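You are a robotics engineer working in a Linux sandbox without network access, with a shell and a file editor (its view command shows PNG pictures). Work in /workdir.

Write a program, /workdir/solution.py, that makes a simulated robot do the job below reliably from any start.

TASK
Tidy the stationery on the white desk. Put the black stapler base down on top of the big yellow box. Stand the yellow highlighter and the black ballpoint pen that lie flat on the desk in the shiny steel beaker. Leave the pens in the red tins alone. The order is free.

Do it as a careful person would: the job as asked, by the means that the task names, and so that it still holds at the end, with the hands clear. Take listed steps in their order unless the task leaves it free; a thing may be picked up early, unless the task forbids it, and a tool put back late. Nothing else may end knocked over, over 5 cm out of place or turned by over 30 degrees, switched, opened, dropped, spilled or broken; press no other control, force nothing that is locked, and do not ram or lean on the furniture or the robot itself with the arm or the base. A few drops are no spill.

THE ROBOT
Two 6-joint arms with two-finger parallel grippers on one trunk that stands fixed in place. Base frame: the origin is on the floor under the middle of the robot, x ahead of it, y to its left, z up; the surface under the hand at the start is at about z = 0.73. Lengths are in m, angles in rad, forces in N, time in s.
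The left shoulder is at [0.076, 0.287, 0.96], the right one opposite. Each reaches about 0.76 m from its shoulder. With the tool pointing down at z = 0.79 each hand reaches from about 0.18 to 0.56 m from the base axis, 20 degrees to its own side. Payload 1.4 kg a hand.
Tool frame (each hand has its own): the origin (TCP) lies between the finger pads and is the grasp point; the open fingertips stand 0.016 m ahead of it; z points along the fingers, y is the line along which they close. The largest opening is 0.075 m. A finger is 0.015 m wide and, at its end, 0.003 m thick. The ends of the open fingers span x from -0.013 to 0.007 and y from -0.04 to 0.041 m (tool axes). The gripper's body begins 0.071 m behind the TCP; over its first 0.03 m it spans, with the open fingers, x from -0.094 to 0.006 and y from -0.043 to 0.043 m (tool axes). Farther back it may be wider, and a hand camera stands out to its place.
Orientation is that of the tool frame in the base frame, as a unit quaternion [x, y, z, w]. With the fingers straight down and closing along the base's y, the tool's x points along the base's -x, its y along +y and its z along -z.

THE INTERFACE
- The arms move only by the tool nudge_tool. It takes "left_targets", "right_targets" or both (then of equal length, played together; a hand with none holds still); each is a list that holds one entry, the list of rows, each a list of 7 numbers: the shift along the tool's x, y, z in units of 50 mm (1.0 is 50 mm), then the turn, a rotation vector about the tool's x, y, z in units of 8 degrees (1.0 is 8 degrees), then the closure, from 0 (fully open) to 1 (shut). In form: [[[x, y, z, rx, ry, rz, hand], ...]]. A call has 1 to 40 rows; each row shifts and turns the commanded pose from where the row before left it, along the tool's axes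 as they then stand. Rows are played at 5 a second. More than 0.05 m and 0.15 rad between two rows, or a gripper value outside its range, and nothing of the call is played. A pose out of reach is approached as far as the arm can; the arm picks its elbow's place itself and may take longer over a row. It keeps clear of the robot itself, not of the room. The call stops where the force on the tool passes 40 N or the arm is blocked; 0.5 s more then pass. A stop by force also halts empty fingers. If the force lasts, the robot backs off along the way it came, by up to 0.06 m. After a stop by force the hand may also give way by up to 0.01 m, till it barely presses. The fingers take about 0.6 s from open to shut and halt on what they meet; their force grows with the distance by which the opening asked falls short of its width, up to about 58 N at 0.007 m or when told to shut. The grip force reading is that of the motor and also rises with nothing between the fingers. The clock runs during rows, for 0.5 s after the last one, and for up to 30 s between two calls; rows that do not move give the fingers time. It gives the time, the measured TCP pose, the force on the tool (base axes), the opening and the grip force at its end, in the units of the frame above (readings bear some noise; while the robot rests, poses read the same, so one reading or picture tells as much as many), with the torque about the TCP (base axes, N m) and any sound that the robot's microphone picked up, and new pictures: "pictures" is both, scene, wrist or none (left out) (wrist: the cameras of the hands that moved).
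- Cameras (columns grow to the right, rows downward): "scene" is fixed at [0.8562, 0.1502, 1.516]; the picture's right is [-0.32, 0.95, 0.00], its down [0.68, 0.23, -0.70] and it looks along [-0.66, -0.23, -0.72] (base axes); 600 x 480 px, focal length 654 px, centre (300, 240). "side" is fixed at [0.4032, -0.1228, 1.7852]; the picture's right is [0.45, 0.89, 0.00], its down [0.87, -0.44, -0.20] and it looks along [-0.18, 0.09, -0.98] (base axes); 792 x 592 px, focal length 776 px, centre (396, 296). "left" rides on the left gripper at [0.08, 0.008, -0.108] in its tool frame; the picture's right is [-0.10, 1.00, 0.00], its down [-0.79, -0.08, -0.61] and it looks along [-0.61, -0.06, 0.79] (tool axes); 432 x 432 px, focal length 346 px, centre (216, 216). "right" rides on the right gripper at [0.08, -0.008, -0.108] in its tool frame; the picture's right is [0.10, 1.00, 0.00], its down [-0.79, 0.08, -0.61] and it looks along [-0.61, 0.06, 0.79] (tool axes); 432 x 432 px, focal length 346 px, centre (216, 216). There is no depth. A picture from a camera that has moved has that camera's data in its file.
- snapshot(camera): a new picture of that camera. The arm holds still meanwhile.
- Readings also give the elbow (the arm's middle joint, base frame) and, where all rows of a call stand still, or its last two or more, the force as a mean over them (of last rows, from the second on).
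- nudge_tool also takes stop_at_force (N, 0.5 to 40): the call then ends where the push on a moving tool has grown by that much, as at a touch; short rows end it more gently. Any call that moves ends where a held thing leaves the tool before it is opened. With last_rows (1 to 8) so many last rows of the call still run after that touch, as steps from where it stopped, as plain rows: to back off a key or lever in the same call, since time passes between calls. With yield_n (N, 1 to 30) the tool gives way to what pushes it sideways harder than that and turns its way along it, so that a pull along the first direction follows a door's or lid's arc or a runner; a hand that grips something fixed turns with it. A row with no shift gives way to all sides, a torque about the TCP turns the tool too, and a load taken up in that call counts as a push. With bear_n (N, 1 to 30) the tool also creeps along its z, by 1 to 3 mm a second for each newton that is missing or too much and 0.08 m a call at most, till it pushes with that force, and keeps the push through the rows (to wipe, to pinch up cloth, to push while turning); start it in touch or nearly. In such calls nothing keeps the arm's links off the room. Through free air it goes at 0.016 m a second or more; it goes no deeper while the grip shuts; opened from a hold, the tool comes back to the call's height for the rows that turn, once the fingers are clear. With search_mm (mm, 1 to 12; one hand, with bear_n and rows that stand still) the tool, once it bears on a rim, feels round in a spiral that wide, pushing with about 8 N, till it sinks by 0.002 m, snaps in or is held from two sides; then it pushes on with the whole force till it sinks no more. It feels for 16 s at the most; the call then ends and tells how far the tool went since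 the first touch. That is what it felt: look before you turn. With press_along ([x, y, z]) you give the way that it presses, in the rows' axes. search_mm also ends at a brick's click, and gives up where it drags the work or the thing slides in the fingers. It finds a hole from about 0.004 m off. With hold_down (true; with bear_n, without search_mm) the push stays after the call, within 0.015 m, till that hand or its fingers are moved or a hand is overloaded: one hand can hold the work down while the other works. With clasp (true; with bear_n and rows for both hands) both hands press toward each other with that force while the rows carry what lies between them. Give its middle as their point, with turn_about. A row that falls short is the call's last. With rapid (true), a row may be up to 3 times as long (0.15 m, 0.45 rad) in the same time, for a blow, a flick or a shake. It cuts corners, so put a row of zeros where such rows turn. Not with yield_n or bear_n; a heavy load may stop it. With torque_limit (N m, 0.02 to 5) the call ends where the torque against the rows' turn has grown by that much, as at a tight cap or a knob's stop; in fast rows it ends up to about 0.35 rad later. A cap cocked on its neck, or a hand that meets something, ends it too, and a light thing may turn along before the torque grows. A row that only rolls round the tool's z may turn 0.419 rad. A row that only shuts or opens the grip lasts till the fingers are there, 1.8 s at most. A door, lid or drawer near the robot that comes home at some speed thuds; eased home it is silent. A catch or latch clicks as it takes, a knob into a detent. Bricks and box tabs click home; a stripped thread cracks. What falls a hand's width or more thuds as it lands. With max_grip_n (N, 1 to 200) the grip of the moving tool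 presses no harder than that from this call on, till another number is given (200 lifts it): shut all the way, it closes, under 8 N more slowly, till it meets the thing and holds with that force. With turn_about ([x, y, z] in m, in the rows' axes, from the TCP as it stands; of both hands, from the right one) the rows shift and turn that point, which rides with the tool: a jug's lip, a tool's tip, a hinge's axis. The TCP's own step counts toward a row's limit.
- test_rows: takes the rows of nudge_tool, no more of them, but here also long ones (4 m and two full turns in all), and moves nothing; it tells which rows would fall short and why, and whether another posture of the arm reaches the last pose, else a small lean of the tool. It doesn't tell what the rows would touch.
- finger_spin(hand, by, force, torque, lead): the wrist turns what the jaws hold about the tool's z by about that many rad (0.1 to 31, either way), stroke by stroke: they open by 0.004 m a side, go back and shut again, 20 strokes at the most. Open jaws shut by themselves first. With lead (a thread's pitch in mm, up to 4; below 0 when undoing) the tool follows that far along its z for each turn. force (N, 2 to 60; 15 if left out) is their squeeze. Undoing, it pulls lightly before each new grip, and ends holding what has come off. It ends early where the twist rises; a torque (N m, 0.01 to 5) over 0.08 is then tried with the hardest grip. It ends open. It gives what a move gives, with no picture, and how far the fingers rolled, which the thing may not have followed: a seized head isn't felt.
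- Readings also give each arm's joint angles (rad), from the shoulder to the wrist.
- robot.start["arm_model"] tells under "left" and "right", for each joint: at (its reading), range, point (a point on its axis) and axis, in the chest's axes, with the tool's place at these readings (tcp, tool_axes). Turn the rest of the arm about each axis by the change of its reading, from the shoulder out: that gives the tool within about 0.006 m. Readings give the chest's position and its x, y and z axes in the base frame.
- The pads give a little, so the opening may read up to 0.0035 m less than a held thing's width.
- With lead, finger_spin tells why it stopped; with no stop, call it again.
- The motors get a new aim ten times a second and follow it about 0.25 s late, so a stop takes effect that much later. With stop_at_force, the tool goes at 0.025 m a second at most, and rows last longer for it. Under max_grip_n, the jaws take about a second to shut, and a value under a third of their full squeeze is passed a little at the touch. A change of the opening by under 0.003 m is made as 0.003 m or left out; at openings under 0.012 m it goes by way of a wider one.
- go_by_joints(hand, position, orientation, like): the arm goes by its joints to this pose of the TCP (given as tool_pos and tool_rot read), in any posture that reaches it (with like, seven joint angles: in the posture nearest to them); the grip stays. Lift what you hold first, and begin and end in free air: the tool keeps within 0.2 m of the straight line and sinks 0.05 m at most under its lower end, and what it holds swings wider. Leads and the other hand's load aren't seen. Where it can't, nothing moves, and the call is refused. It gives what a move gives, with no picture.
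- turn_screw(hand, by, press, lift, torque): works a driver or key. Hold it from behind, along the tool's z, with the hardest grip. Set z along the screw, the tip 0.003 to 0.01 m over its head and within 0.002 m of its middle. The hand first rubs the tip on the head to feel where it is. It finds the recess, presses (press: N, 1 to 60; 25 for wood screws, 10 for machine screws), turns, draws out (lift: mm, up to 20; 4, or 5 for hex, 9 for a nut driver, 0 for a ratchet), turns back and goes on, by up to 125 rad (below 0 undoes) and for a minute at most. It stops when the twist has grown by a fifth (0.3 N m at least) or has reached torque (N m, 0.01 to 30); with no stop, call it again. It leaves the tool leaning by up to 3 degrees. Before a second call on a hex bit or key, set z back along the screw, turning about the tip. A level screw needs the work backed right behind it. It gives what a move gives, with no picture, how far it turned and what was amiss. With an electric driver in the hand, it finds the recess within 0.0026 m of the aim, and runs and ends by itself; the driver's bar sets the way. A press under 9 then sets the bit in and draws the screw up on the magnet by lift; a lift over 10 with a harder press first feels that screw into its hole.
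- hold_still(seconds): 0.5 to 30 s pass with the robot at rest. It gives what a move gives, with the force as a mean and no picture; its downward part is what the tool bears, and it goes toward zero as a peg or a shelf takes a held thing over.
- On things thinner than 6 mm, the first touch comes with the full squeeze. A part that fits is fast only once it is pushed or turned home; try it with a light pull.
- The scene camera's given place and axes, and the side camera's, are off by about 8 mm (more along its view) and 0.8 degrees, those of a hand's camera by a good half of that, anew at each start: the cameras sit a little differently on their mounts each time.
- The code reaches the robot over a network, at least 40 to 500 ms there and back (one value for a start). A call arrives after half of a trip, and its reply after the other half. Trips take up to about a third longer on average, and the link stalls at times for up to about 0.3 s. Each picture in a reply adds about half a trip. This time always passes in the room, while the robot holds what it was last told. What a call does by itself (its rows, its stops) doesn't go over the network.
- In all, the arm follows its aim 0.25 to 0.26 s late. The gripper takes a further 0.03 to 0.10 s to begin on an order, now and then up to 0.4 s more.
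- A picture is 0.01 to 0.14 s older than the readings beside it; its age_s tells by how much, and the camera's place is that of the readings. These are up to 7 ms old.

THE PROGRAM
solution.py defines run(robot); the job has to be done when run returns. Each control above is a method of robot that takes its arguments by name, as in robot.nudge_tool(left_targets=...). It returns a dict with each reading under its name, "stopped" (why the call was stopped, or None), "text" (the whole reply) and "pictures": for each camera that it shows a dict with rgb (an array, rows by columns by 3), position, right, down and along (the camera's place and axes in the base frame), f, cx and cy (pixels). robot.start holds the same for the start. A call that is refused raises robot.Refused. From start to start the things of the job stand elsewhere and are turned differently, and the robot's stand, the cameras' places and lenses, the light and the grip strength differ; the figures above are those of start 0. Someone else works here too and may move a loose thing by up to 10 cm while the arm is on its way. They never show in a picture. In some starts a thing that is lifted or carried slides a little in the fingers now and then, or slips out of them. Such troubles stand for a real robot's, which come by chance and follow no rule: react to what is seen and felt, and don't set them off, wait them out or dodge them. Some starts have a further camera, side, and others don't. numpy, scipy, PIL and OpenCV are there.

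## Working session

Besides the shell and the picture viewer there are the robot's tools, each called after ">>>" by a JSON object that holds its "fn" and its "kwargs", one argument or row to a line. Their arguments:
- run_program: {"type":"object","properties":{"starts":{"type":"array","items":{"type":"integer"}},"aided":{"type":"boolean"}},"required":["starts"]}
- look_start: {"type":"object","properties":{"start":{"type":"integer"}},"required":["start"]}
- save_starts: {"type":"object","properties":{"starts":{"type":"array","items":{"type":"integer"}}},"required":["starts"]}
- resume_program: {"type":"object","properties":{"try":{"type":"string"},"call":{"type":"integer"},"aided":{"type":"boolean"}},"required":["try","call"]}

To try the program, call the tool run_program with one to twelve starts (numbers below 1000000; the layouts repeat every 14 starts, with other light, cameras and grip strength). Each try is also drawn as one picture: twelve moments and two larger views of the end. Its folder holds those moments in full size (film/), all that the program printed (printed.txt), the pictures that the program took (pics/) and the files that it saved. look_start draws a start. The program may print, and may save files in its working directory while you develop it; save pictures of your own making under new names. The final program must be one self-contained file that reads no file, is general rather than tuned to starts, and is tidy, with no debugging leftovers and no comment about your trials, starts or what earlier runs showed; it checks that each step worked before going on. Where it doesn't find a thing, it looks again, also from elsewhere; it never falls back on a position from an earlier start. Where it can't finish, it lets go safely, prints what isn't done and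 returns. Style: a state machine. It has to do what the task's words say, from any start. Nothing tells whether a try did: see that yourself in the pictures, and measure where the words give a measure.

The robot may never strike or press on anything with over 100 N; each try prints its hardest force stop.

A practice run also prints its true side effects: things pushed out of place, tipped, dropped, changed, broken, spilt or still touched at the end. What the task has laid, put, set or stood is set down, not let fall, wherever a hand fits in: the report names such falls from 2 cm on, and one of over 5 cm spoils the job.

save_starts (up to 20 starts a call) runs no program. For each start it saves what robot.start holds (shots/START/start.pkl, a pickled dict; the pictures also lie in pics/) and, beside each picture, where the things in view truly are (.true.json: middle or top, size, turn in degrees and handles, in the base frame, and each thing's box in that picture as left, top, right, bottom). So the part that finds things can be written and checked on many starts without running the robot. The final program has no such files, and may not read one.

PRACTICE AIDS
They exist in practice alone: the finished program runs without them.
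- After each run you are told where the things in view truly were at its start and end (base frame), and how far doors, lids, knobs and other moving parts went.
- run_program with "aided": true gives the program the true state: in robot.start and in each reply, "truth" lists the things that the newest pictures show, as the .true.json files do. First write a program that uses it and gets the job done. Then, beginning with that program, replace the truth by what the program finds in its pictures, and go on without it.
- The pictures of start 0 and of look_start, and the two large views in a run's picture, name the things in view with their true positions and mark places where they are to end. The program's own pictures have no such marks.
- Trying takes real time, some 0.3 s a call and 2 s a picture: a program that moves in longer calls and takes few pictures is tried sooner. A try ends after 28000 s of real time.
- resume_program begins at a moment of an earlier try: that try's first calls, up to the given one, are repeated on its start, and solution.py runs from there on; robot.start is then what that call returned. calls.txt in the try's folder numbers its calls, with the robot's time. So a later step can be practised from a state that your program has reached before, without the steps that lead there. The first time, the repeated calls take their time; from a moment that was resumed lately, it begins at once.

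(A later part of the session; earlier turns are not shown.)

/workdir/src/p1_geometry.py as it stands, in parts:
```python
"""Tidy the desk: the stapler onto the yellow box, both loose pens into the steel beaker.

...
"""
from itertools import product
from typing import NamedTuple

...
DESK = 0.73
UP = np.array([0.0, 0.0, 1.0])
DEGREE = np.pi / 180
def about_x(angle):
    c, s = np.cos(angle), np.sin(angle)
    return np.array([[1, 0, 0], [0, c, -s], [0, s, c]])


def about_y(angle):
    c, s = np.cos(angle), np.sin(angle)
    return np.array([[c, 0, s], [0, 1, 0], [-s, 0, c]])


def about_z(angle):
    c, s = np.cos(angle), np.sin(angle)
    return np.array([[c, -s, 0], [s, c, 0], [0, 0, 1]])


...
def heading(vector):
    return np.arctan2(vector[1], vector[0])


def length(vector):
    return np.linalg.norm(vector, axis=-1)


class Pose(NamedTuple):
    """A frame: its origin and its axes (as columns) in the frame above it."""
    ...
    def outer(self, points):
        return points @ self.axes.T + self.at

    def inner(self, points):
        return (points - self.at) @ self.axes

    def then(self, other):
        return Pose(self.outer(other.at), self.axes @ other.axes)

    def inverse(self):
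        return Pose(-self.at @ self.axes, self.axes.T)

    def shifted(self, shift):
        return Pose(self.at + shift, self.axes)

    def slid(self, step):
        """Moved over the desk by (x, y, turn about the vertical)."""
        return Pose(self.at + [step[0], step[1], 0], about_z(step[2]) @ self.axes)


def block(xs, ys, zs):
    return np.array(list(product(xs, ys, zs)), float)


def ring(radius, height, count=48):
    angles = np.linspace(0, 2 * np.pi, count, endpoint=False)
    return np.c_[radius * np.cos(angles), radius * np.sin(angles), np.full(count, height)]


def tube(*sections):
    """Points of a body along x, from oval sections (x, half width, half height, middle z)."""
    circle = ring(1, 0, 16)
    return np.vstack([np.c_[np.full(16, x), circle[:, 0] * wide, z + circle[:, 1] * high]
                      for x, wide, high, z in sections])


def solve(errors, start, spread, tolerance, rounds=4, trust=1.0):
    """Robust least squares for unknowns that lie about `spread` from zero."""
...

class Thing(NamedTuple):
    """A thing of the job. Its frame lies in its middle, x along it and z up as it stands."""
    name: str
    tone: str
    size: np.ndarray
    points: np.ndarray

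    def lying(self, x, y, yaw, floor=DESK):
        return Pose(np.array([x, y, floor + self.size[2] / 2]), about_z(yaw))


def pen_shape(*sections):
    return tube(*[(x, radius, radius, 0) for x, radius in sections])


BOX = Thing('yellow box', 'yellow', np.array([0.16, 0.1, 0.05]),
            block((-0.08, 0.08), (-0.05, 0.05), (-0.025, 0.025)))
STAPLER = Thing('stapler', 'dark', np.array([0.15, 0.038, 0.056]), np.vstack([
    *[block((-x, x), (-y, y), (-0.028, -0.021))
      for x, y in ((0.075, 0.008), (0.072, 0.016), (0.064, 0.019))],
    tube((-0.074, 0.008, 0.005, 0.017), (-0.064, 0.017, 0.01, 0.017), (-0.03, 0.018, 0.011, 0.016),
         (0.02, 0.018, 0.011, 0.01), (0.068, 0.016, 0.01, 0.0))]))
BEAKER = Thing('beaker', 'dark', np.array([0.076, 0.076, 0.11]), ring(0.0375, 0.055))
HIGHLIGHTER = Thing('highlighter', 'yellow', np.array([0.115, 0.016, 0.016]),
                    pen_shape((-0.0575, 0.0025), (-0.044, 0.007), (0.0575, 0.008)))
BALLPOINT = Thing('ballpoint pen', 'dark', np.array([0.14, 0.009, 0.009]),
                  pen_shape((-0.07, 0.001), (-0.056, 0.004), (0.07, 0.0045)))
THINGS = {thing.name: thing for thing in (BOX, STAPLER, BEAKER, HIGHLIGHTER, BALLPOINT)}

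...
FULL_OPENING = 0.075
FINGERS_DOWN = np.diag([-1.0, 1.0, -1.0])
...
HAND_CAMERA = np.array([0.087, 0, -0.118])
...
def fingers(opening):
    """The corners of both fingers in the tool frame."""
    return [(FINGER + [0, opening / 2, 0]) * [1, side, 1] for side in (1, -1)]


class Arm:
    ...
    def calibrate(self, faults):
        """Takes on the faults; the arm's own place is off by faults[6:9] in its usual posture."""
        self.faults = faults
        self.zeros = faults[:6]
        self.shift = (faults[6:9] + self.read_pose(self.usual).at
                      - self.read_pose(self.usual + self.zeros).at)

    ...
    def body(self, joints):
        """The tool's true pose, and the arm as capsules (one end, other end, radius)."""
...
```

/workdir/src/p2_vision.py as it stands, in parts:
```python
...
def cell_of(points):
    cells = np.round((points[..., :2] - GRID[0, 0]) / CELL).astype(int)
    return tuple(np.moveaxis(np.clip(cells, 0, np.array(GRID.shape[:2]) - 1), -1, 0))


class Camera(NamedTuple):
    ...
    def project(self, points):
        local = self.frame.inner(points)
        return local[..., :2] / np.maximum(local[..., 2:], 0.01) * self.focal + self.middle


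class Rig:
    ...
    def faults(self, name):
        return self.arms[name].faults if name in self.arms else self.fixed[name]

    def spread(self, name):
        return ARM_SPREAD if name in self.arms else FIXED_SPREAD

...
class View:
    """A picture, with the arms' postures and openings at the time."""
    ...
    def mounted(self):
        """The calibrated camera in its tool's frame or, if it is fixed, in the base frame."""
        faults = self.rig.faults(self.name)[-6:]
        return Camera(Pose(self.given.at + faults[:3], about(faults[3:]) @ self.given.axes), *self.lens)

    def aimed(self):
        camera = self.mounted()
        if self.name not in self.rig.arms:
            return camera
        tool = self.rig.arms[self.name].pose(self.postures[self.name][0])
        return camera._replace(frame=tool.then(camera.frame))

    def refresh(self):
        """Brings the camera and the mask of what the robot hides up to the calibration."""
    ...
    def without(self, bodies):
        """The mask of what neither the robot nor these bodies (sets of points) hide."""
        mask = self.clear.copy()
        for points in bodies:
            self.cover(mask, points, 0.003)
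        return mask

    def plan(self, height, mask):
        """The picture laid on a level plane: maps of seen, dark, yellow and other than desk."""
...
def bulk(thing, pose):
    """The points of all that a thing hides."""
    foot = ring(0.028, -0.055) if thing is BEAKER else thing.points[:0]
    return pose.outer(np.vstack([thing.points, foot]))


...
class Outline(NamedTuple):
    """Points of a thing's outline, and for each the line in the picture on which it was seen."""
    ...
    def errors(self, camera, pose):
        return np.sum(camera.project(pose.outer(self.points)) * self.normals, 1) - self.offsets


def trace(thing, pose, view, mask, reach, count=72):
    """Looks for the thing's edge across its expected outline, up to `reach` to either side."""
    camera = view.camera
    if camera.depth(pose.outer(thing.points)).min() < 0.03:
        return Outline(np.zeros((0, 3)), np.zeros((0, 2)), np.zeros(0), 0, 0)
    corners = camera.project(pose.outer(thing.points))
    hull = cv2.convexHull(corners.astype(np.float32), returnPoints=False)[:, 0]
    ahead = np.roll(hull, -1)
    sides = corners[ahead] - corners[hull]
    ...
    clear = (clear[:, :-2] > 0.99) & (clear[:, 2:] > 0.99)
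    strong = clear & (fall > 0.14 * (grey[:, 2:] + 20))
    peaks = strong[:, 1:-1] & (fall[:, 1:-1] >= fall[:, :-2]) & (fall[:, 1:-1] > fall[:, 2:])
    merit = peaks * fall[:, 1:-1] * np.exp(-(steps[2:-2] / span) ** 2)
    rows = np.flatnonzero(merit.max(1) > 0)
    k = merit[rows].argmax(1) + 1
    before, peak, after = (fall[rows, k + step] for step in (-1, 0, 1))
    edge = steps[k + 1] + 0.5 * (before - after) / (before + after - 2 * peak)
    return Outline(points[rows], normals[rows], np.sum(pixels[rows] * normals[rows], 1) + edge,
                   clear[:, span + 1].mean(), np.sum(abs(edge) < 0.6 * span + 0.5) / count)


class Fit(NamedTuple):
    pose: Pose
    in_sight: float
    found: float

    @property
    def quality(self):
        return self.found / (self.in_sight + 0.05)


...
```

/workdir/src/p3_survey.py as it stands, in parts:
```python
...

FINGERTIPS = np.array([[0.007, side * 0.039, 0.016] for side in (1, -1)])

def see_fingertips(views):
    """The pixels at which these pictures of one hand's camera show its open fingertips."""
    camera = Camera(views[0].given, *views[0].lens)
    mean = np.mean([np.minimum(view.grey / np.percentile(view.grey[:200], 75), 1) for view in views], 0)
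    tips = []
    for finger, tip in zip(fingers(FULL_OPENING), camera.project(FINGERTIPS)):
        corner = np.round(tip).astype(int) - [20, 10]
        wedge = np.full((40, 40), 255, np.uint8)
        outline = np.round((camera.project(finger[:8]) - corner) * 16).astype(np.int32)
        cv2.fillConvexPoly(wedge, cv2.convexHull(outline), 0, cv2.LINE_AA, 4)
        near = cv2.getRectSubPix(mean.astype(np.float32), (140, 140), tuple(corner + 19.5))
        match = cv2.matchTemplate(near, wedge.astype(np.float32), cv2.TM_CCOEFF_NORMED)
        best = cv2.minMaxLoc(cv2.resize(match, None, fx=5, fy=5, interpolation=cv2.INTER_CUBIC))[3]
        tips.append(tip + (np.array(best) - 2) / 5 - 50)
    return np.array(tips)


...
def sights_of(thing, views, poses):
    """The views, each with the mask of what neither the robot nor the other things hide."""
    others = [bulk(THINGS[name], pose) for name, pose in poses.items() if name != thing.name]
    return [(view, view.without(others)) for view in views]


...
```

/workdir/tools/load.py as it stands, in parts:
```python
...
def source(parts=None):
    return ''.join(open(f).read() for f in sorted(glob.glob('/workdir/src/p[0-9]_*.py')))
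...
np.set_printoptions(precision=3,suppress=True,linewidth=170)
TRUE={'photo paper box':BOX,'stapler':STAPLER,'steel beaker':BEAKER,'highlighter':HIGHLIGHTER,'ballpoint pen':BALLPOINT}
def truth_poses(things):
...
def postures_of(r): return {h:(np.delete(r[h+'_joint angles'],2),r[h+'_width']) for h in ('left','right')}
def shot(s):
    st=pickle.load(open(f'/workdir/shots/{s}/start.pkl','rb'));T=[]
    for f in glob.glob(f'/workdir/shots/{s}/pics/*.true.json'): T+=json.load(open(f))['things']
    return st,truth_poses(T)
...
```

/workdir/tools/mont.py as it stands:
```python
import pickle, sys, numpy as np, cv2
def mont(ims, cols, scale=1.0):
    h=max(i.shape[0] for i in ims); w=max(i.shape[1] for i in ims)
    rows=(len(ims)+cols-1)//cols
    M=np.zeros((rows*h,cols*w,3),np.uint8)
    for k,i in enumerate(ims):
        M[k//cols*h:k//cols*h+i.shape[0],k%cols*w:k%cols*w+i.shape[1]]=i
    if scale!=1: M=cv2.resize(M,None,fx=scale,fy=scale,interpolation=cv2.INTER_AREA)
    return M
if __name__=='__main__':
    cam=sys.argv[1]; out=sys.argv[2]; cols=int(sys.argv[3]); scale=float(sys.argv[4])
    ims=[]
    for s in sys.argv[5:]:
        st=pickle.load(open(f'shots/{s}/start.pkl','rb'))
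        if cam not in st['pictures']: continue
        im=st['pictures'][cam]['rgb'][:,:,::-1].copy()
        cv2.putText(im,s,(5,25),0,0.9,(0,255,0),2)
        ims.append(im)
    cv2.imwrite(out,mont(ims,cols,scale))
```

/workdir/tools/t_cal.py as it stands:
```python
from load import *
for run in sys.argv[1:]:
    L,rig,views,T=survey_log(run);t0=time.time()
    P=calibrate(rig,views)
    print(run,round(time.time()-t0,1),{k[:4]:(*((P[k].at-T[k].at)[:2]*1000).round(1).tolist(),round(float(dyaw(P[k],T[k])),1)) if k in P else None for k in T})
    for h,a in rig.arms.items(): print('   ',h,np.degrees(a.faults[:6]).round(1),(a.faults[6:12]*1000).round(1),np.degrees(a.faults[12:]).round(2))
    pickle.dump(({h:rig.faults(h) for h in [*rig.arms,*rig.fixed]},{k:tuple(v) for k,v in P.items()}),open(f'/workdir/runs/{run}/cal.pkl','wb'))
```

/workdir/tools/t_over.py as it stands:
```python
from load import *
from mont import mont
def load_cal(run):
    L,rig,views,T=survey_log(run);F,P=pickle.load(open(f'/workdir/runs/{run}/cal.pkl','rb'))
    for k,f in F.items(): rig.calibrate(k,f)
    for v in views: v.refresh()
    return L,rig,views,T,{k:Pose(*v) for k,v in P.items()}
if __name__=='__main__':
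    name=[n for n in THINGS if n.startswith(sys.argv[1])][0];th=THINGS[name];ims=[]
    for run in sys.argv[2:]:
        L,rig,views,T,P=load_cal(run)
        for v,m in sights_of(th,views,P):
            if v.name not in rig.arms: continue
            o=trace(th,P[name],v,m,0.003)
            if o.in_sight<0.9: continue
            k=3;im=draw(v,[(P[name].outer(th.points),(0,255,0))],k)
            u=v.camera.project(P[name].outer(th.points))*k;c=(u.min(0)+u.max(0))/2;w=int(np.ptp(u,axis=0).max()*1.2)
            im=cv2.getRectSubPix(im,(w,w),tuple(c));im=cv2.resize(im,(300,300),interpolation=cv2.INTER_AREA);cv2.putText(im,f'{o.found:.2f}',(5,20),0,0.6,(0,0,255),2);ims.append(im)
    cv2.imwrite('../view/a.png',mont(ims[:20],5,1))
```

View /workdir/view/a.png

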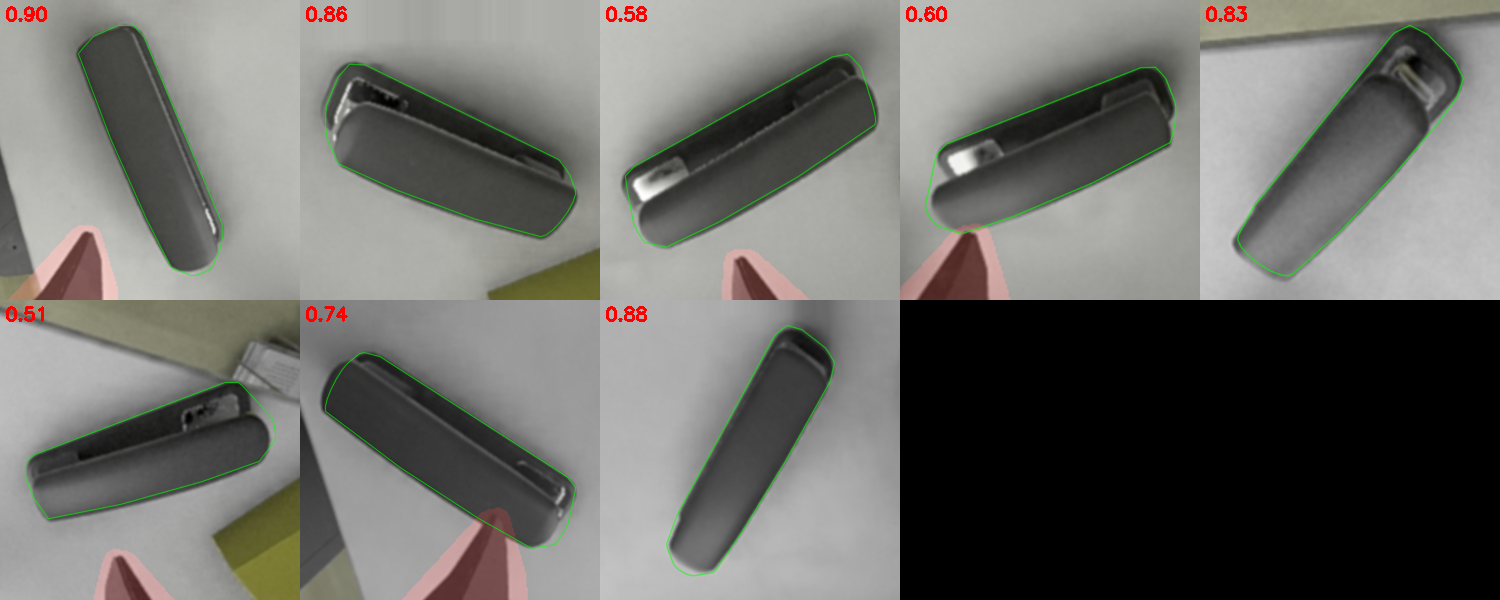

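```bash
cd /workdir/tools && cat > fitshape.py <<'EOF'
import load
from load import *
from t_over import load_cal
import inspect
src=source();a=src.index('def trace(');b=src.index('class Fit(')
code=src[a:b].replace('def trace(','def trace2(').replace("return Outline(points[rows],","return Outline((hull[side][rows],ahead[side][rows],part[rows]),")
exec(code)
p0=dict(stapler=[0.075,0.008,0.072,0.016,0.064,0.019,-0.021, -0.070,0.008,0.005,0.017, -0.062,0.016,0.01,0.017, -0.03,0.018,0.011,0.016, 0.02,0.018,0.011,0.01, 0.066,0.016,0.01,0.0, 0.072,0.012,0.007,-0.002],
 high=[-0.0575,0.0025,-0.044,0.007,0.0,0.008,0.0575,0.008],ball=[-0.07,0.001,-0.056,0.004,0.0,0.0045,0.07,0.0045],beak=[0.0375,0.055],box=[0.08,0.05,0.025],tips=[0.007,0.039,0.016,0.0],sag=[0.0,0.0])
keys=list(p0);cuts=np.cumsum([len(p0[k]) for k in keys])[:-1];P0=np.concatenate([p0[k] for k in keys])
SP=np.full(len(P0),0.002);SP[-2:]=0.01
def shapes(P):
    d=dict(zip(keys,np.split(P,cuts)));s=d['stapler']
    return {'stapler':np.vstack([*[block((-x,x),(-y,y),(-0.028,s[6])) for x,y in s[:6].reshape(3,2)],tube(*s[7:].reshape(-1,4))]),
      'highlighter':pen_shape(*d['high'].reshape(-1,2))+[0,0,0.0005],'ballpoint pen':pen_shape(*d['ball'].reshape(-1,2))+[0,0,0.0005],'beaker':ring(*d['beak']),
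      'yellow box':block((-d['box'][0],d['box'][0]),(-d['box'][1],d['box'][1]),(-0.025,d['box'][2])),
      'tips':np.array([[d['tips'][0],s*d['tips'][1]+d['tips'][3],d['tips'][2]] for s in (1,-1)]),'sag':d['sag']}
R=[]
for run in sys.argv[1:]:
    L,rig,views,T,P=load_cal(run)
    tips=[(o[0],see_fingertips(o)) for o in ([v for v in views if v.name==h] for h in rig.arms)]
    off=np.mean([(P[k].at-T[k].at) for k in T],0)
    for h,a in rig.arms.items(): a.calibrate(a.faults-np.r_[np.zeros(6),off,np.zeros(6)])
    for c in rig.fixed: rig.fixed[c]=rig.fixed[c]-np.r_[off,0,0,0]
    for v in views: v.refresh()
    parts=[*rig.arms,*rig.fixed]
    R.append(dict(rig=rig,views=views,T=T,tips=tips,parts=parts,x=np.concatenate([rig.faults(p) for p in parts]+[np.zeros(15)]),sp=np.concatenate([rig.spread(p) for p in parts]+[[0.0004,0.0004,0.005]]*5)))
def setup(r,x):
    vals=np.split(x,np.cumsum([len(r['rig'].spread(p)) for p in r['parts']]))
    for p,f in zip(r['parts'],vals): r['rig'].calibrate(p,f)
    return {k:p.slid(s) for (k,p),s in zip(r['T'].items(),vals[-1].reshape(5,3))}
def errs(r,x,S):
    poses=setup(r,x);cams={v:v.aimed() for v in r['views']};E=[]
    for v,k,o in r['O']:
        i,j,w=o.points;E.append(o._replace(points=S[k][i]*(1-w)+S[k][j]*w).errors(cams[v],poses[k]))
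    return np.concatenate(E+[np.tile((v.mounted().project(S['tips'])-seen).ravel(),20) for v,seen in r['tips']])
P=P0.copy()
for it in range(6):
    S=shapes(P);H=np.eye(len(P));g=(P-P0)/SP;keep=[];rms=[]
    for r in R:
        poses=setup(r,r['x']);r['O']=[]
        for v in r['views']: v.refresh()
        for k,th in THINGS.items():
            for v,m in sights_of(th,r['views'],poses):
                o=trace2(th._replace(points=S[k]),poses[k],v,m,0.006 if it<2 else 0.003)
                if len(o.offsets): r['O'].append((v,k,o))
        e=errs(r,r['x'],S);w=0.05/(1+e**2);rms.append(np.median(abs(e)))
        A=np.stack([(errs(r,r['x']+d,S)-e)/1e-3 for d in np.diag(r['sp']*1e-3)],1)
        B=np.stack([(errs(r,r['x'],shapes(P+d))-e)/1e-3 for d in np.diag(SP*1e-3)],1)
        Haa=(A.T*w)@A+np.eye(A.shape[1]);ga=(A.T*w)@e+r['x']/r['sp'];Hab=(A.T*w)@B
        H+=(B.T*w)@B-Hab.T@np.linalg.solve(Haa,Hab);g+=(B.T*w)@e-Hab.T@np.linalg.solve(Haa,ga);keep.append((Haa,ga,Hab))
    d=-np.linalg.solve(H,g);P+=d*SP
    for r,(Haa,ga,Hab) in zip(R,keep): r['x']=r['x']-r['sp']*np.linalg.solve(Haa,ga+Hab@d)
    print(it,np.round(rms,2))
for k,v in zip(keys,np.split(P,cuts)): print(k,(v*1000).round(1))
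F=np.array([r['x'][:30] for r in R]).reshape(-1,15)*np.r_[[57.3]*6,[1000]*6,[57.3]*3]
print('mean',F.mean(0).round(2));print('sd',F.std(0).round(2));print('left mean',F[::2].mean(0).round(2));print('right mean',F[1::2].mean(0).round(2))
F=np.array([r['x'][30:42] for r in R]).reshape(-1,6)*np.r_[[1000]*3,[57.3]*3];print('fixed',F.mean(0).round(2),F.std(0).round(2))
for r in R:
    poses=setup(r,r['x']);S=shapes(P);st={}
    for v,k,o in r['O']:
        i,j,w=o.points;e=o._replace(points=S[k][i]*(1-w)+S[k][j]*w).errors(v.aimed(),poses[k]);st.setdefault(id(v),[]).extend(e)
    print([round(float(np.median(np.abs(st[id(v)]))),1) if id(v) in st else None for v in r['views']])
EOF
time python fitshape.py 006_start{0,1,2,3,4,5,6}
```

```text
0 [1.26 0.7  0.6  0.75 0.9  0.63 0.86]
1 [0.59 0.32 0.38 0.38 0.4  0.37 0.35]
2 [0.44 0.3  0.37 0.31 0.33 0.33 0.32]
3 [0.4  0.29 0.35 0.31 0.3  0.32 0.28]
4 [0.4  0.29 0.35 0.29 0.3  0.33 0.3 ]
5 [0.39 0.3  0.34 0.29 0.28 0.32 0.28]
stapler [ 74.1   8.4  71.2  15.2  64.6  18.1 -21.2 -69.2   8.    5.4  17.5 -62.   16.6  11.6  19.8 -30.   19.   12.8  20.   20.8  18.7  13.   14.2  67.3  17.4  11.9   3.7  72.7
  11.7   8.8   0. ]
high [-56.6   2.8 -44.4   7.4   0.    8.   56.    8.6]
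ball [-69.2   1.5 -56.1   3.9   0.    4.5  69.2   4.3]
beak [37.9 55.6]
box [79.4 49.5 24.2]
tips [ 4.7 40.1 14.1 -0.1]
sag [0. 0.]
mean [-0.    0.04  0.17 -0.56  0.35  0.02  1.11 -0.48 -3.36 -0.15  0.2  -0.71 -0.04 -0.22  0.05]
sd [0.27 0.16 0.33 1.86 1.11 2.33 0.89 2.13 0.96 4.2  2.74 5.12 0.14 0.23 0.1 ]
left mean [ 0.03 -0.    0.08 -1.25  0.48 -0.53  1.26 -1.3  -3.26  1.43 -0.05 -2.62 -0.06 -0.24  0.03]
right mean [-0.04  0.08  0.25  0.13  0.22  0.56  0.95  0.35 -3.46 -1.74  0.44  1.21 -0.01 -0.2   0.07]
fixed [-0.06 -2.46  1.08  0.18  0.02  0.08] [5.05 5.06 5.99 0.35 0.23 0.45]
[0.2, 0.2, 0.5, 0.3, 0.6, 0.6, 0.3, 0.7, 0.7, None, 0.6, 0.4, 0.4, 0.6, 1.0, 0.6, 0.2, 0.2]
[0.2, 0.2, 0.3, 0.2, 0.6, 0.5, 0.4, 0.8, 0.9, 0.5, 0.3, 0.5, 0.6, 0.3, 0.5, 0.6, 0.2, 0.2]
[0.3, 0.3, 0.3, 0.6, 0.2, 0.8, 0.4, 0.6, 0.8, 0.3, 0.4, 0.8, 0.4, 0.4, 0.4, 0.5, 0.2, 0.3]
[0.1, 0.1, 0.4, 0.2, 0.4, 0.6, 0.4, 0.5, 0.9, 1.1, 0.2, 0.8, 0.6, 0.6, 0.7, 0.7, 0.1, 0.1]
[0.2, 0.1, 0.4, 0.2, 0.3, 0.3, 0.3, 0.8, 0.3, 1.2, 0.4, 1.3, 0.4, 0.6, 1.1, 0.9, 0.2, 0.1]
[0.2, 0.2, 0.3, 0.5, 0.5, 0.7, 0.8, 0.7, 1.1, 0.6, 0.2, 0.5, 0.3, 0.4, 0.5, 0.3, 0.2, 0.2]
[0.2, 0.2, 0.3, 0.2, 0.5, 0.6, 0.3, 0.7, 0.3, None, 0.2, 0.7, 0.4, 0.7, 1.1, 0.3, 0.2, 0.2]
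real	0m29.478s
user	0m32.387s
sys	0m1.368s
```

```bash
cd /workdir && python - <<'EOF'
p='src/p1_geometry.py';s=open(p).read()
old=s[s.index("BOX = Thing("):s.index("THINGS = {")]
new='''BOX = Thing('yellow box', 'yellow', np.array([0.16, 0.1, 0.05]),
            block((-0.0794, 0.0794), (-0.0495, 0.0495), (-0.025, 0.0245)))
STAPLER = Thing('stapler', 'dark', np.array([0.15, 0.038, 0.056]), np.vstack([
    *[block((-x, x), (-y, y), (-0.028, -0.021))
      for x, y in ((0.074, 0.0085), (0.071, 0.015), (0.0645, 0.018))],
    tube((-0.069, 0.008, 0.0055, 0.0175), (-0.062, 0.0165, 0.0115, 0.02), (-0.03, 0.019, 0.013, 0.02),
         (0.021, 0.0187, 0.013, 0.014), (0.067, 0.0174, 0.012, 0.004), (0.073, 0.012, 0.009, 0.0))]))
BEAKER = Thing('beaker', 'dark', np.array([0.076, 0.076, 0.11]), ring(0.038, 0.0555))
HIGHLIGHTER = Thing('highlighter', 'yellow', np.array([0.115, 0.017, 0.017]),
                    pen_shape((-0.0566, 0.0028), (-0.0444, 0.0074), (0.056, 0.0086)))
BALLPOINT = Thing('ballpoint pen', 'dark', np.array([0.14, 0.009, 0.01]),
                  pen_shape((-0.069, 0.0015), (-0.056, 0.004), (0.0, 0.0045), (0.069, 0.0043)))
'''
s=s.replace(old,new);open(p,'w').write(s)
EOF
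cd tools && cat > t_tips.py <<'EOF'
from load import *
A={'left':[],'right':[]}
for s in range(40):
    st,T=shot(s);rig=Rig(st)
    for h in A:
        v=View(rig,h,st['pictures'][h],postures_of(st));A[h].append(see_fingertips([v]))
        if s==0: print(h,v.mounted().project(FINGERTIPS).ravel(),v.mounted().project(np.array([[0.0047,k*0.0401,0.0141] for k in (1,-1)])).ravel())
for h in A:
    a=np.array(A[h]).reshape(-1,4);m=np.median(a,0);ok=(abs(a-m)<35).all(1);print(h,m,a[ok].mean(0),a[ok].std(0),ok.sum())
EOF
python t_tips.py
```

```text
left [308.951 163.531 122.445 179.552] [312.29  170.526 120.371 186.78 ]
right [307.989 179.545 120.98  163.826] [310.081 186.781 117.642 170.85 ]
left [310.54  170.034 122.877 185.228] [312.797 169.316 121.832 185.347] [9.077 7.886 8.362 7.205] 37
right [310.135 184.359 121.389 170.662] [310.119 184.388 120.955 170.345] [6.2   9.764 7.289 8.561] 36
```

```bash
cd /workdir && sed -i 's/FINGERTIPS = np.array(\[\[0.007, side \* 0.039, 0.016\] for side in (1, -1)\])/FINGERTIPS = np.array([[0.0051, side * 0.0397, 0.0143] for side in (1, -1)])/' src/p3_survey.py && python - <<'EOF'
p='/workdir/src/p3_survey.py';s=open(p).read()
old=s[s.index("    for finger, tip in zip(fingers(FULL_OPENING), camera.project(FINGERTIPS)):"):s.index("        corner = np.round(tip)")]
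new='''    for finger in fingers(FULL_OPENING):
        tip = camera.project(finger[[2, 3]].mean(0))
'''
s=s.replace(old,new);open(p,'w').write(s)
EOF
cat > src/p4_planning.py <<'EOF'


# ---------------------------------------------------------------------------- planning

BEAKER_FLOOR, BEAKER_RIM = DESK + 0.007, DESK + 0.11
PEN_INSET = 0.02
PEN_OPENING = 0.034
PEN_RELEASE = 0.012
HOVER = 0.08
FAR_LIMIT = 0.71
TRUNK = Pose(np.array([0, 0, 0.88]), np.eye(3)), np.array([0.33, 0.9, 0.09])


def from_block(pose, size, points):
    """How far the points are outside a block; below zero inside it."""
    beyond = abs(pose.inner(points)) - size / 2
    return length(np.maximum(beyond, 0)) + np.minimum(beyond.max(1), 0)


def from_beaker(pose, points):
    """How far the points are from the beaker's wall, inside or outside it."""
    wall = np.interp(points[:, 2], [DESK, BEAKER_RIM], [0.028, 0.037])
    return np.hypot(length(points[:, :2] - pose.at[:2]) - wall,
                    np.maximum(points[:, 2] - BEAKER_RIM, 0)) - 0.001


def balls_along(one, other, radius, count):
    return np.c_[np.linspace(one, other, count), np.full(count, radius)]


def carried(pose, balls):
    return np.c_[pose.outer(balls[:, :3]), balls[:, 3]]


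@lru_cache
def gripper_balls(opening):
    """The gripper as balls (x, y, z, radius) in the tool frame."""
    levels = np.r_[0.016:-0.076:-0.007]
    back, thick = (np.interp(levels, [-0.058, -0.01, 0.016], values)
                   for values in ([-0.092, -0.03, -0.013], [0.02, 0.008, 0.003]))
    finger = np.vstack([block(np.linspace(x, 0.007, int(-x / 0.012) + 2), (0, y), (z,))
                        for x, y, z in zip(back, thick, levels)]) + [0, opening / 2, 0]
    points = np.vstack([finger, finger * [1, -1, 1]])
    palm = block(np.linspace(-0.079, -0.009, 4), np.linspace(-0.035, 0.035, 4), [-0.086])
    camera = block([-0.01, 0.01], [-0.015, 0.015], [-0.01, 0.01]) + HAND_CAMERA
    return np.vstack([np.c_[part, np.full(len(part), radius)]
                      for part, radius in ((points, 0), (palm, 0.018), (camera, 0.014))])


def thing_balls(thing):
    """A thing as balls in its own frame."""
    if thing is STAPLER:
        return np.vstack([balls_along([-0.06, 0, z], [0.06, 0, z], 0.02, 7) for z in (-0.009, 0.011)])
    end = [(thing.size[0] - thing.size[1]) / 2, 0, 0]
    return balls_along(np.negative(end), end, thing.size[1] / 2, 14)


def arm_balls(arm, joints, opening):
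    tool, capsules = arm.body(joints)
    return np.vstack([carried(tool, gripper_balls(round(opening, 3))),
                      *[balls_along(*capsule, 4) for capsule in capsules[1:]]])


def shortfall(value, wanted):
    """A cost that begins where the value falls below the wanted one and is 4 at zero."""
    return 4 * max(0, 1 - value / wanted) ** 2


class Desk:
    """What is known of the desk: the things' poses, and where other things lie in the way."""

    def __init__(self, poses, views):
        self.poses = poses
        bodies = [bulk(THINGS[name], pose) for name, pose in poses.items()]
        plans = [view.plan(DESK + 0.005, view.without(bodies)) for view in views]
        seen = sum(plan['seen'] for plan in plans)
        bare = sum(plan['seen'] * (1 - plan['other']) for plan in plans)
        taken = (bare < 0.4 * seen).astype(np.uint8)
        taken = cv2.morphologyEx(taken, cv2.MORPH_CLOSE, np.ones((7, 7)))
        taken = cv2.morphologyEx(taken, cv2.MORPH_OPEN, np.ones((3, 3)))
        top = cv2.morphologyEx(((seen > 0) & (taken == 0)).astype(np.uint8), cv2.MORPH_OPEN, np.ones((7, 7)))
        front = np.median(top.argmax(0)[top.any(0)]).astype(int)
        taken[:front + 10] = 0
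        self.front = GRID[front, 0, 0]
        self.gap = CELL * cv2.distanceTransform(1 - taken, cv2.DIST_L2, 5)
        depth = CELL * cv2.distanceTransform(taken, cv2.DIST_L2, 5)
        self.clutter = DESK + np.minimum(0.04, 0.017 + 0.6 * depth)

    def room(self, balls, ignore=()):
        """The least distance between these balls and anything on or round the desk."""
        points, cells = balls[:, :3], cell_of(balls)
        gaps = [np.maximum(self.gap[cells], points[:, 2] - self.clutter[cells]),
                points[:, 2] - DESK + 0.015, FAR_LIMIT - points[:, 0], from_block(*TRUNK, points)]
        for name, pose in self.poses.items():
            if name not in ignore:
                gaps.append(from_beaker(pose, points) if name == BEAKER.name
                            else from_block(pose, THINGS[name].size, points))
        return np.min(np.min(gaps, 0) - balls[:, 3])


class Stop(NamedTuple):
    """Where a tool takes or leaves a thing, how far above that it hovers, and what that costs."""
    cost: float
    tool: Pose
    rise: float

    @property
    def hover(self):
        return self.tool.shifted(UP * self.rise)


def reach_cost(arm, tool, rise):
    """What it costs to reach a pose and the one above it; infinite where the arm can't."""
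    leeway = min(arm.leeway(arm.joints(tool.shifted(UP * height))) for height in (0, rise))
    return shortfall(leeway, 0.2) if leeway > 0.02 else np.inf


def stapler_grasps(pose):
    """Tool poses that take the stapler by its sides, with their costs."""
    for turn, tilt, roll, along in product((0, np.pi), range(-30, 31, 10), (0, -7, 7), (0, -0.015, 0.015)):
        axes = (about_z(heading(pose.axes[:, 0]) + turn) @ about_x(roll * DEGREE)
                @ about_y(tilt * DEGREE) @ FINGERS_DOWN)
        at = pose.at + pose.axes[:, 0] * (along + 0.003) + UP * 0.004
        yield (tilt / 25) ** 2 + (roll / 6) ** 2 + (along / 0.015) ** 2, Pose(at, axes)


def pen_grasps(thing, pose):
    """Tool poses that take a pen near one end, fingertips on the desk, with their costs."""
    tips = np.vstack([finger[:4] for finger in fingers(thing.size[1])])
    floor = pose.at[2] - thing.size[2] / 2
    for end, side, tilt, roll in product((1, -1), (1, -1), (0, 9, 18, 27, 35), range(-21, 22, 7)):
        if side == 1 and tilt > 30:
            continue
        frame = about_z(heading(-end * pose.axes[:, 0])) @ about_x(roll * DEGREE)
        axes = frame @ about_y(-tilt * DEGREE) @ np.diag([side, -side, -1])
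        offsets = tips @ axes.T
        pinch = np.average(offsets, 0, np.exp(-offsets[:, 2] / 0.005)) @ frame[:, 0]
        inset = PEN_INSET + (0.008 if end < 0 else 0)
        at = pose.at - frame[:, 0] * (thing.size[0] / 2 - inset + pinch)
        at += frame[:, 2] * (floor - at[2] - offsets[:, 2].min()) / frame[2, 2]
        yield (roll / 12) ** 2 + (tilt / 45) ** 2 + 0.3 * (side < 0) + 0.5 * (end < 0), Pose(at, axes)


def stapler_stops(desk, held):
    """Ways to stand the held stapler on the middle of the box."""
    box = desk.poses[BOX.name]
    for turn, skew in product((0, np.pi), (0, -15, 15, -30, 30)):
        goal = STAPLER.lying(*box.at[:2], heading(box.axes[:, 0]) + turn + skew * DEGREE, DESK + BOX.size[2])
        yield Stop((skew / 15) ** 2, goal.then(held.inverse()), 0.03)


def pen_stops(desk, thing, held):
    """Ways to hold a pen, its long end first, just above the beaker's floor."""
    down = held.axes[:, 0] * np.sign(held.at @ held.axes[:, 0])
    foot = held.at + down * thing.size[0] / 2
    across = np.cross(down, [0, 1, 0])
    across /= length(across)
    in_tool = np.c_[down, np.cross(across, down), across]
    middle = desk.poses[BEAKER.name].at
    shared = any(name != thing.name and stands_in(pose, desk.poses[BEAKER.name])
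                 for name, pose in desk.poses.items() if THINGS[name] in PENS)
    asides = [(0, 0), *ring(0.015, 0, 8)[:, :2]] if shared else [(0, 0)]
    for azimuth, lean in product(range(0, 360, 15), (-15, -8, 0, 8, 15)):
        frame = about_z(azimuth * DEGREE) @ about_y((90 - lean) * DEGREE)
        axes = frame @ in_tool.T
        if axes[2, 2] > min(0, -np.sqrt(1 - down[2] ** 2) * 0 - down[2] + 0.01):
            continue
        for gap, aside in product((0.005, 0.013, 0.022, 0.032), asides):
            place = np.r_[middle[:2] + aside + frame[:2, 0] * 0.04, BEAKER_FLOOR + gap]
            yield Stop((gap / 0.016) ** 2, Pose(place - axes @ foot, axes), BEAKER_RIM + 0.025 - place[2])


def stands_in(pen, beaker):
    return abs(pen.axes[2, 0]) > 0.7 and length(pen.at[:2] - beaker.at[:2]) < 0.03


def plan_release(desk, arm, thing, held, joints, limit=np.inf):
    """The best stop at which to let go of a held thing, or None."""
    opening = FULL_OPENING if thing is STAPLER else thing.size[1] + PEN_RELEASE
    best = Stop(limit, None, 0)
    stops = stapler_stops(desk, held) if thing is STAPLER else pen_stops(desk, thing, held)
    for stop in sorted(stops, key=lambda stop: stop.cost):
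        if stop.cost >= best.cost:
            break
        cost = stop.cost + reach_cost(arm, stop.tool, stop.rise)
        if cost >= best.cost:
            continue
        there = arm.joints(stop.tool)
        cost += 0.15 * length(there - joints)
        if thing in PENS and cost < best.cost:
            balls = carried(stop.tool.then(held), thing_balls(thing))
            cost += shortfall(desk.room(balls, [thing.name]), 0.012)
        if cost < best.cost:
            cost += 2 * shortfall(desk.room(arm_balls(arm, there, opening), [thing.name]), 0.014)
        if cost < best.cost:
            best = stop._replace(cost=cost)
    return best if best.tool else None


def plan_grasp(desk, arms, thing):
    """The arm and the stop that are best for taking a thing and leaving it at its goal, or None."""
    pose = desk.poses[thing.name]
    opening = FULL_OPENING if thing is STAPLER else PEN_OPENING
    choices = []
    for arm in arms:
        for cost, tool in stapler_grasps(pose) if thing is STAPLER else pen_grasps(thing, pose):
            cost += reach_cost(arm, tool, HOVER)
            if cost < WORST_COST:
                room = desk.room(arm_balls(arm, arm.joints(tool), opening), [thing.name])
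                choices.append((cost + 2 * shortfall(room, 0.014), arm, tool))
    best, least = None, WORST_COST
    for cost, arm, tool in sorted(choices, key=lambda choice: choice[0])[:30]:
        if cost < least:
            release = plan_release(desk, arm, thing, tool.inverse().then(pose), arm.joints(tool), least - cost)
            if release:
                least = cost + release.cost
                best = arm, Stop(least, tool, HOVER)
    return best


def plan_path(desk, arm, start, goal, opening, load=None):
    """Postures that lead to the goal posture, over what stands in between."""
    thing, held = load or (None, None)
    best = None
    for first, second in sorted(product((0, 0.04, 0.08, 0.13, 0.18), repeat=2), key=sum):
        corners = [start, arm.joints(arm.pose(start).shifted(UP * first)),
                   arm.joints(arm.pose(goal).shifted(UP * second)), goal]
        if any(lift and arm.leeway(joints) < 0.02 for lift, joints in zip((first, second), corners[1:])):
            continue
        path = np.vstack([np.linspace(one, other, int(abs(other - one).max() / 0.06) + 2)[1:]
                          for one, other in zip(corners, corners[1:])])
        rooms = []
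        for joints in (start, *path):
            balls = arm_balls(arm, joints, opening)
            if thing:
                balls = np.vstack([balls, carried(arm.pose(joints).then(held), thing_balls(thing))])
            rooms.append(desk.room(balls, [thing.name] if thing else []))
        lack = min(0.022, rooms[0] - 0.002, rooms[-1] - 0.002) - min(rooms)
        if best is None or lack < best[0]:
            best = lack, path
        if lack <= 0:
            break
    return best[1]
EOF
python - <<'EOF'
p='/workdir/src/p1_geometry.py';s=open(p).read()
s=s.replace("from itertools import product\n","from functools import lru_cache\nfrom itertools import product\n")
old=s[s.index("class Thing(NamedTuple):"):s.index("    def lying(")]
new='''@dataclass(frozen=True, eq=False)
class Thing:
    """A thing of the job. Its frame lies in its middle, x along it and z up as it stands."""
    name: str
    tone: str
    size: np.ndarray
    points: np.ndarray

'''
s=s.replace(old,new).replace("from functools import","from dataclasses import dataclass\nfrom functools import")
s=s.replace("THINGS = {thing","PENS = HIGHLIGHTER, BALLPOINT\nTHINGS = {thing")
open(p,'w').write(s)
p='/workdir/src/p4_planning.py';s=open(p).read()
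s=s.replace("if axes[2, 2] > min(0, -np.sqrt(1 - down[2] ** 2) * 0 - down[2] + 0.01):","if axes[2, 2] > 0.01 - down[2]:")
s=s.replace("FAR_LIMIT = 0.71\n","FAR_LIMIT = 0.71\nWORST_COST = 25\n")
open(p,'w').write(s)
EOF
cd tools && python t_cal.py 006_start{0,1,2,3,4,5,6} | grep start && cat > t_plan.py <<'EOF'
from load import *
from t_over import load_cal
import t_over
from mont import mont
ims=[]
def desc(tool,pose):
    h=tool.inverse().then(pose);d=h.axes[:,0]*np.sign(h.at@h.axes[:,0])
    return f'side {np.sign(d[0]):+.0f} end {-np.sign(h.at@h.axes[:,0]):+.0f} tilt {np.degrees(np.arcsin(d[2])):.0f} roll {np.degrees(np.arcsin(tool.axes[2,1])):.0f}'
for run in sys.argv[1:]:
    L,rig,views,T,P=load_cal(run);t0=time.time();desk=Desk(P,views)
    im=np.dstack([255*(desk.gap>0)]*3).astype(np.uint8)
    for k,p in P.items(): cv2.fillConvexPoly(im,cv2.convexHull(np.array(cell_of(p.outer(THINGS[k].points))).T[:,::-1].astype(np.int32)),(0,160,0))
    ims.append(im[::-1,::-1].copy());print(run,'front',round(desk.front,3))
    for th in (STAPLER,HIGHLIGHTER,BALLPOINT):
        t0=time.time();g=plan_grasp(desk,rig.arms.values(),th)
        if not g: print('  ',th.name,'none');continue
        arm,st=g;held=st.tool.inverse().then(P[th.name]);r=plan_release(desk,arm,th,held,arm.joints(st.tool))
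        path=plan_path(desk,arm,arm.joints(st.hover),arm.joints(r.hover),0.01,(th,held))
        fin=r.tool.then(held)
        print('  ',th.name[:5],arm.name,f'cost {st.cost:.2f} rel {r.cost:.2f}',desc(st.tool,P[th.name]),f'lee {arm.leeway(arm.joints(st.tool)):.2f} room {desk.room(arm_balls(arm,arm.joints(st.tool),0.034),[th.name]):.3f} | rise {r.rise:.3f} lean {np.degrees(np.arccos(abs(fin.axes[2,0]))):.0f} az {np.degrees(heading(r.tool.axes[:,2])):.0f} room {desk.room(arm_balls(arm,arm.joints(r.tool),th.size[1]+.012),[th.name]):.3f} path {len(path)} zmax {max(arm.pose(j).at[2] for j in path):.2f} t {time.time()-t0:.1f}')
        P[th.name]=fin
cv2.imwrite('../view/a.png',mont(ims,3,0.7))
EOF
sed -i 's/^from load import \*$/from load import */' t_over.py; python t_plan.py 006_start{0,1,2,3,4,5,6}
```

```text
006_start0 10.3 {'stap': (0.8, 4.0, -0.8), 'yell': (3.1, 3.7, -0.8), 'high': (-2.6, 2.5, -0.3), 'beak': (0.6, 2.4, 70.8), 'ball': (1.5, 2.7, -1.2)}
006_start1 9.5 {'stap': (-3.2, 1.0, 0.2), 'yell': (-2.8, 1.4, -179.8), 'high': (-2.4, -0.1, 0.3), 'beak': (-2.9, -0.3, 171.4), 'ball': (-3.0, 0.7, -0.0)}
006_start2 9.7 {'stap': (-2.0, 1.4, -0.2), 'yell': (-1.7, 1.0, 179.6), 'high': (-2.5, 1.5, 0.4), 'beak': (-3.4, 1.1, 68.5), 'ball': (-2.7, 1.0, -0.1)}
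006_start3 10.7 {'stap': (-1.3, 2.0, 0.1), 'yell': (-1.8, 2.0, -0.2), 'high': (0.5, 1.0, 0.5), 'beak': (-0.5, 1.2, -133.9), 'ball': (-2.0, 2.5, -0.1)}
006_start4 9.7 {'stap': (1.2, 4.2, -0.1), 'yell': (1.3, 4.5, -0.2), 'high': (1.3, 0.9, 0.4), 'beak': (2.1, 1.9, -88.0), 'ball': (1.7, 4.4, -0.3)}
006_start5 9.9 {'stap': (-2.8, 1.6, 0.2), 'yell': (-1.8, 2.7, -0.2), 'high': (-2.7, 1.2, 0.0), 'beak': (-2.5, 1.4, 61.2), 'ball': (-2.6, 1.8, -0.6)}
006_start6 9.3 {'stap': (0.2, -2.2, -0.1), 'yell': (-0.5, -0.7, -0.1), 'high': (0.4, -4.0, 0.3), 'beak': (0.5, -2.2, 55.5), 'ball': (0.3, -0.4, 0.5)}
006_start0 front 0.226
   stapl left cost 0.54 rel 0.22 side -1 end +1 tilt 10 roll 0 lee 0.95 room 0.003 | rise 0.030 lean 90 az -2 room 0.015 path 24 zmax 0.84 t 0.1
   highl right cost 2.58 rel 2.54 side +1 end +1 tilt 9 roll 0 lee 0.99 room 0.015 | rise 0.106 lean 15 az -30 room 0.011 path 25 zmax 1.00 t 1.7
   ballp left cost 7.77 rel 4.65 side -1 end +1 tilt 27 roll -7 lee 0.45 room 0.007 | rise 0.115 lean nan az 15 room 0.011 path 34 zmax 1.07 t 6.2
006_start1 front 0.102
   stapl left cost 0.23 rel 0.23 side +1 end +1 tilt -0 roll 0 lee 0.72 room 0.031 | rise 0.030 lean 90 az 0 room 0.016 path 24 zmax 0.84 t 0.1
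   highl right cost 2.44 rel 2.28 side +1 end +1 tilt 18 roll 0 lee 0.47 room 0.015 | rise 0.106 lean 8 az -45 room 0.012 path 28 zmax 1.00 t 1.1
   ballp left cost 19.39 rel 6.34 side -1 end -1 tilt 18 roll -21 lee 0.94 room -0.001 | rise 0.106 lean nan az -105 room 0.010 path 35 zmax 0.98 t 0.8
006_start2 front 0.118
   stapl left cost 8.09 rel 0.21 side +1 end +1 tilt -30 roll 0 lee 0.66 room 0.003 | rise 0.030 lean 90 az -32 room 0.015 path 19 zmax 0.85 t 0.1
   highl right cost 2.41 rel 2.25 side +1 end +1 tilt 18 roll 0 lee 0.77 room 0.015 | rise 0.106 lean 8 az -45 room 0.012 path 30 zmax 1.04 t 1.4
   ballp left cost 7.12 rel 5.59 side +1 end +1 tilt -0 roll 14 lee 0.38 room 0.012 | rise 0.115 lean nan az 15 room 0.007 path 31 zmax 0.98 t 4.4
006_start3 front 0.276
   stapl left cost 4.83 rel 0.11 side -1 end +1 tilt 20 roll 0 lee 1.02 room 0.004 | rise 0.030 lean 90 az -22 room 0.015 path 11 zmax 0.84 t 0.1
   highl right cost 7.54 rel 6.13 side -1 end -1 tilt 35 roll 0 lee 0.65 room 0.015 | rise 0.096 lean 15 az -30 room 0.007 path 29 zmax 1.04 t 1.5
   ballp left cost 4.33 rel 4.17 side +1 end +1 tilt 18 roll 0 lee 0.21 room 0.015 | rise 0.115 lean 0 az -0 room 0.013 path 31 zmax 1.06 t 6.8
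006_start4 front 0.23
   stapl left cost 0.20 rel 0.20 side -1 end +1 tilt -0 roll 0 lee 0.88 room 0.031 | rise 0.030 lean 90 az 0 room 0.016 path 20 zmax 0.85 t 0.1
   highl right cost 3.91 rel 2.71 side +1 end -1 tilt 27 roll 7 lee 0.53 room 0.014 | rise 0.106 lean 15 az 75 room 0.010 path 22 zmax 0.99 t 1.6
   ballp left cost 8.65 rel 7.14 side -1 end -1 tilt 27 roll 7 lee 1.28 room 0.013 | rise 0.106 lean 0 az 15 room 0.008 path 30 zmax 1.02 t 6.5
006_start5 front 0.08
   stapl left cost 6.25 rel 0.55 side +1 end +1 tilt 0 roll 7 lee 0.71 room 0.000 | rise 0.030 lean 90 az 83 room 0.013 path 23 zmax 0.84 t 0.1
   highl right cost 7.51 rel 6.10 side -1 end -1 tilt 35 roll 0 lee 0.70 room 0.015 | rise 0.096 lean 15 az -30 room 0.007 path 28 zmax 1.00 t 1.5
   ballp left cost 4.29 rel 4.13 side +1 end +1 tilt 18 roll 0 lee 0.76 room 0.015 | rise 0.115 lean nan az -0 room 0.013 path 35 zmax 1.02 t 8.6
006_start6 front 0.228
   stapl left cost 6.15 rel 0.27 side -1 end +1 tilt -0 roll 0 lee 0.73 room 0.002 | rise 0.030 lean 90 az 0 room 0.016 path 19 zmax 0.85 t 0.1
   highl right cost 12.06 rel 3.40 side +1 end -1 tilt 18 roll 0 lee 0.53 room 0.000 | rise 0.106 lean 15 az 90 room 0.008 path 20 zmax 0.99 t 1.8
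   ballp left cost 7.17 rel 5.91 side -1 end +1 tilt 35 roll -7 lee 0.99 room 0.013 | rise 0.106 lean 0 az 15 room 0.010 path 31 zmax 1.07 t 6.9/workdir/tools/t_plan.py:20: RuntimeWarning: invalid value encountered in arccos
  print('  ',th.name[:5],arm.name,f'cost {st.cost:.2f} rel {r.cost:.2f}',desc(st.tool,P[th.name]),f'lee {arm.leeway(arm.joints(st.tool)):.2f} room {desk.room(arm_balls(arm,arm.joints(st.tool),0.034),[th.name]):.3f} | rise {r.rise:.3f} lean {np.degrees(np.arccos(abs(fin.axes[2,0]))):.0f} az {np.degrees(heading(r.tool.axes[:,2])):.0f} room {desk.room(arm_balls(arm,arm.joints(r.tool),th.size[1]+.012),[th.name]):.3f} path {len(path)} zmax {max(arm.pose(j).at[2] for j in path):.2f} t {time.time()-t0:.1f}')
```

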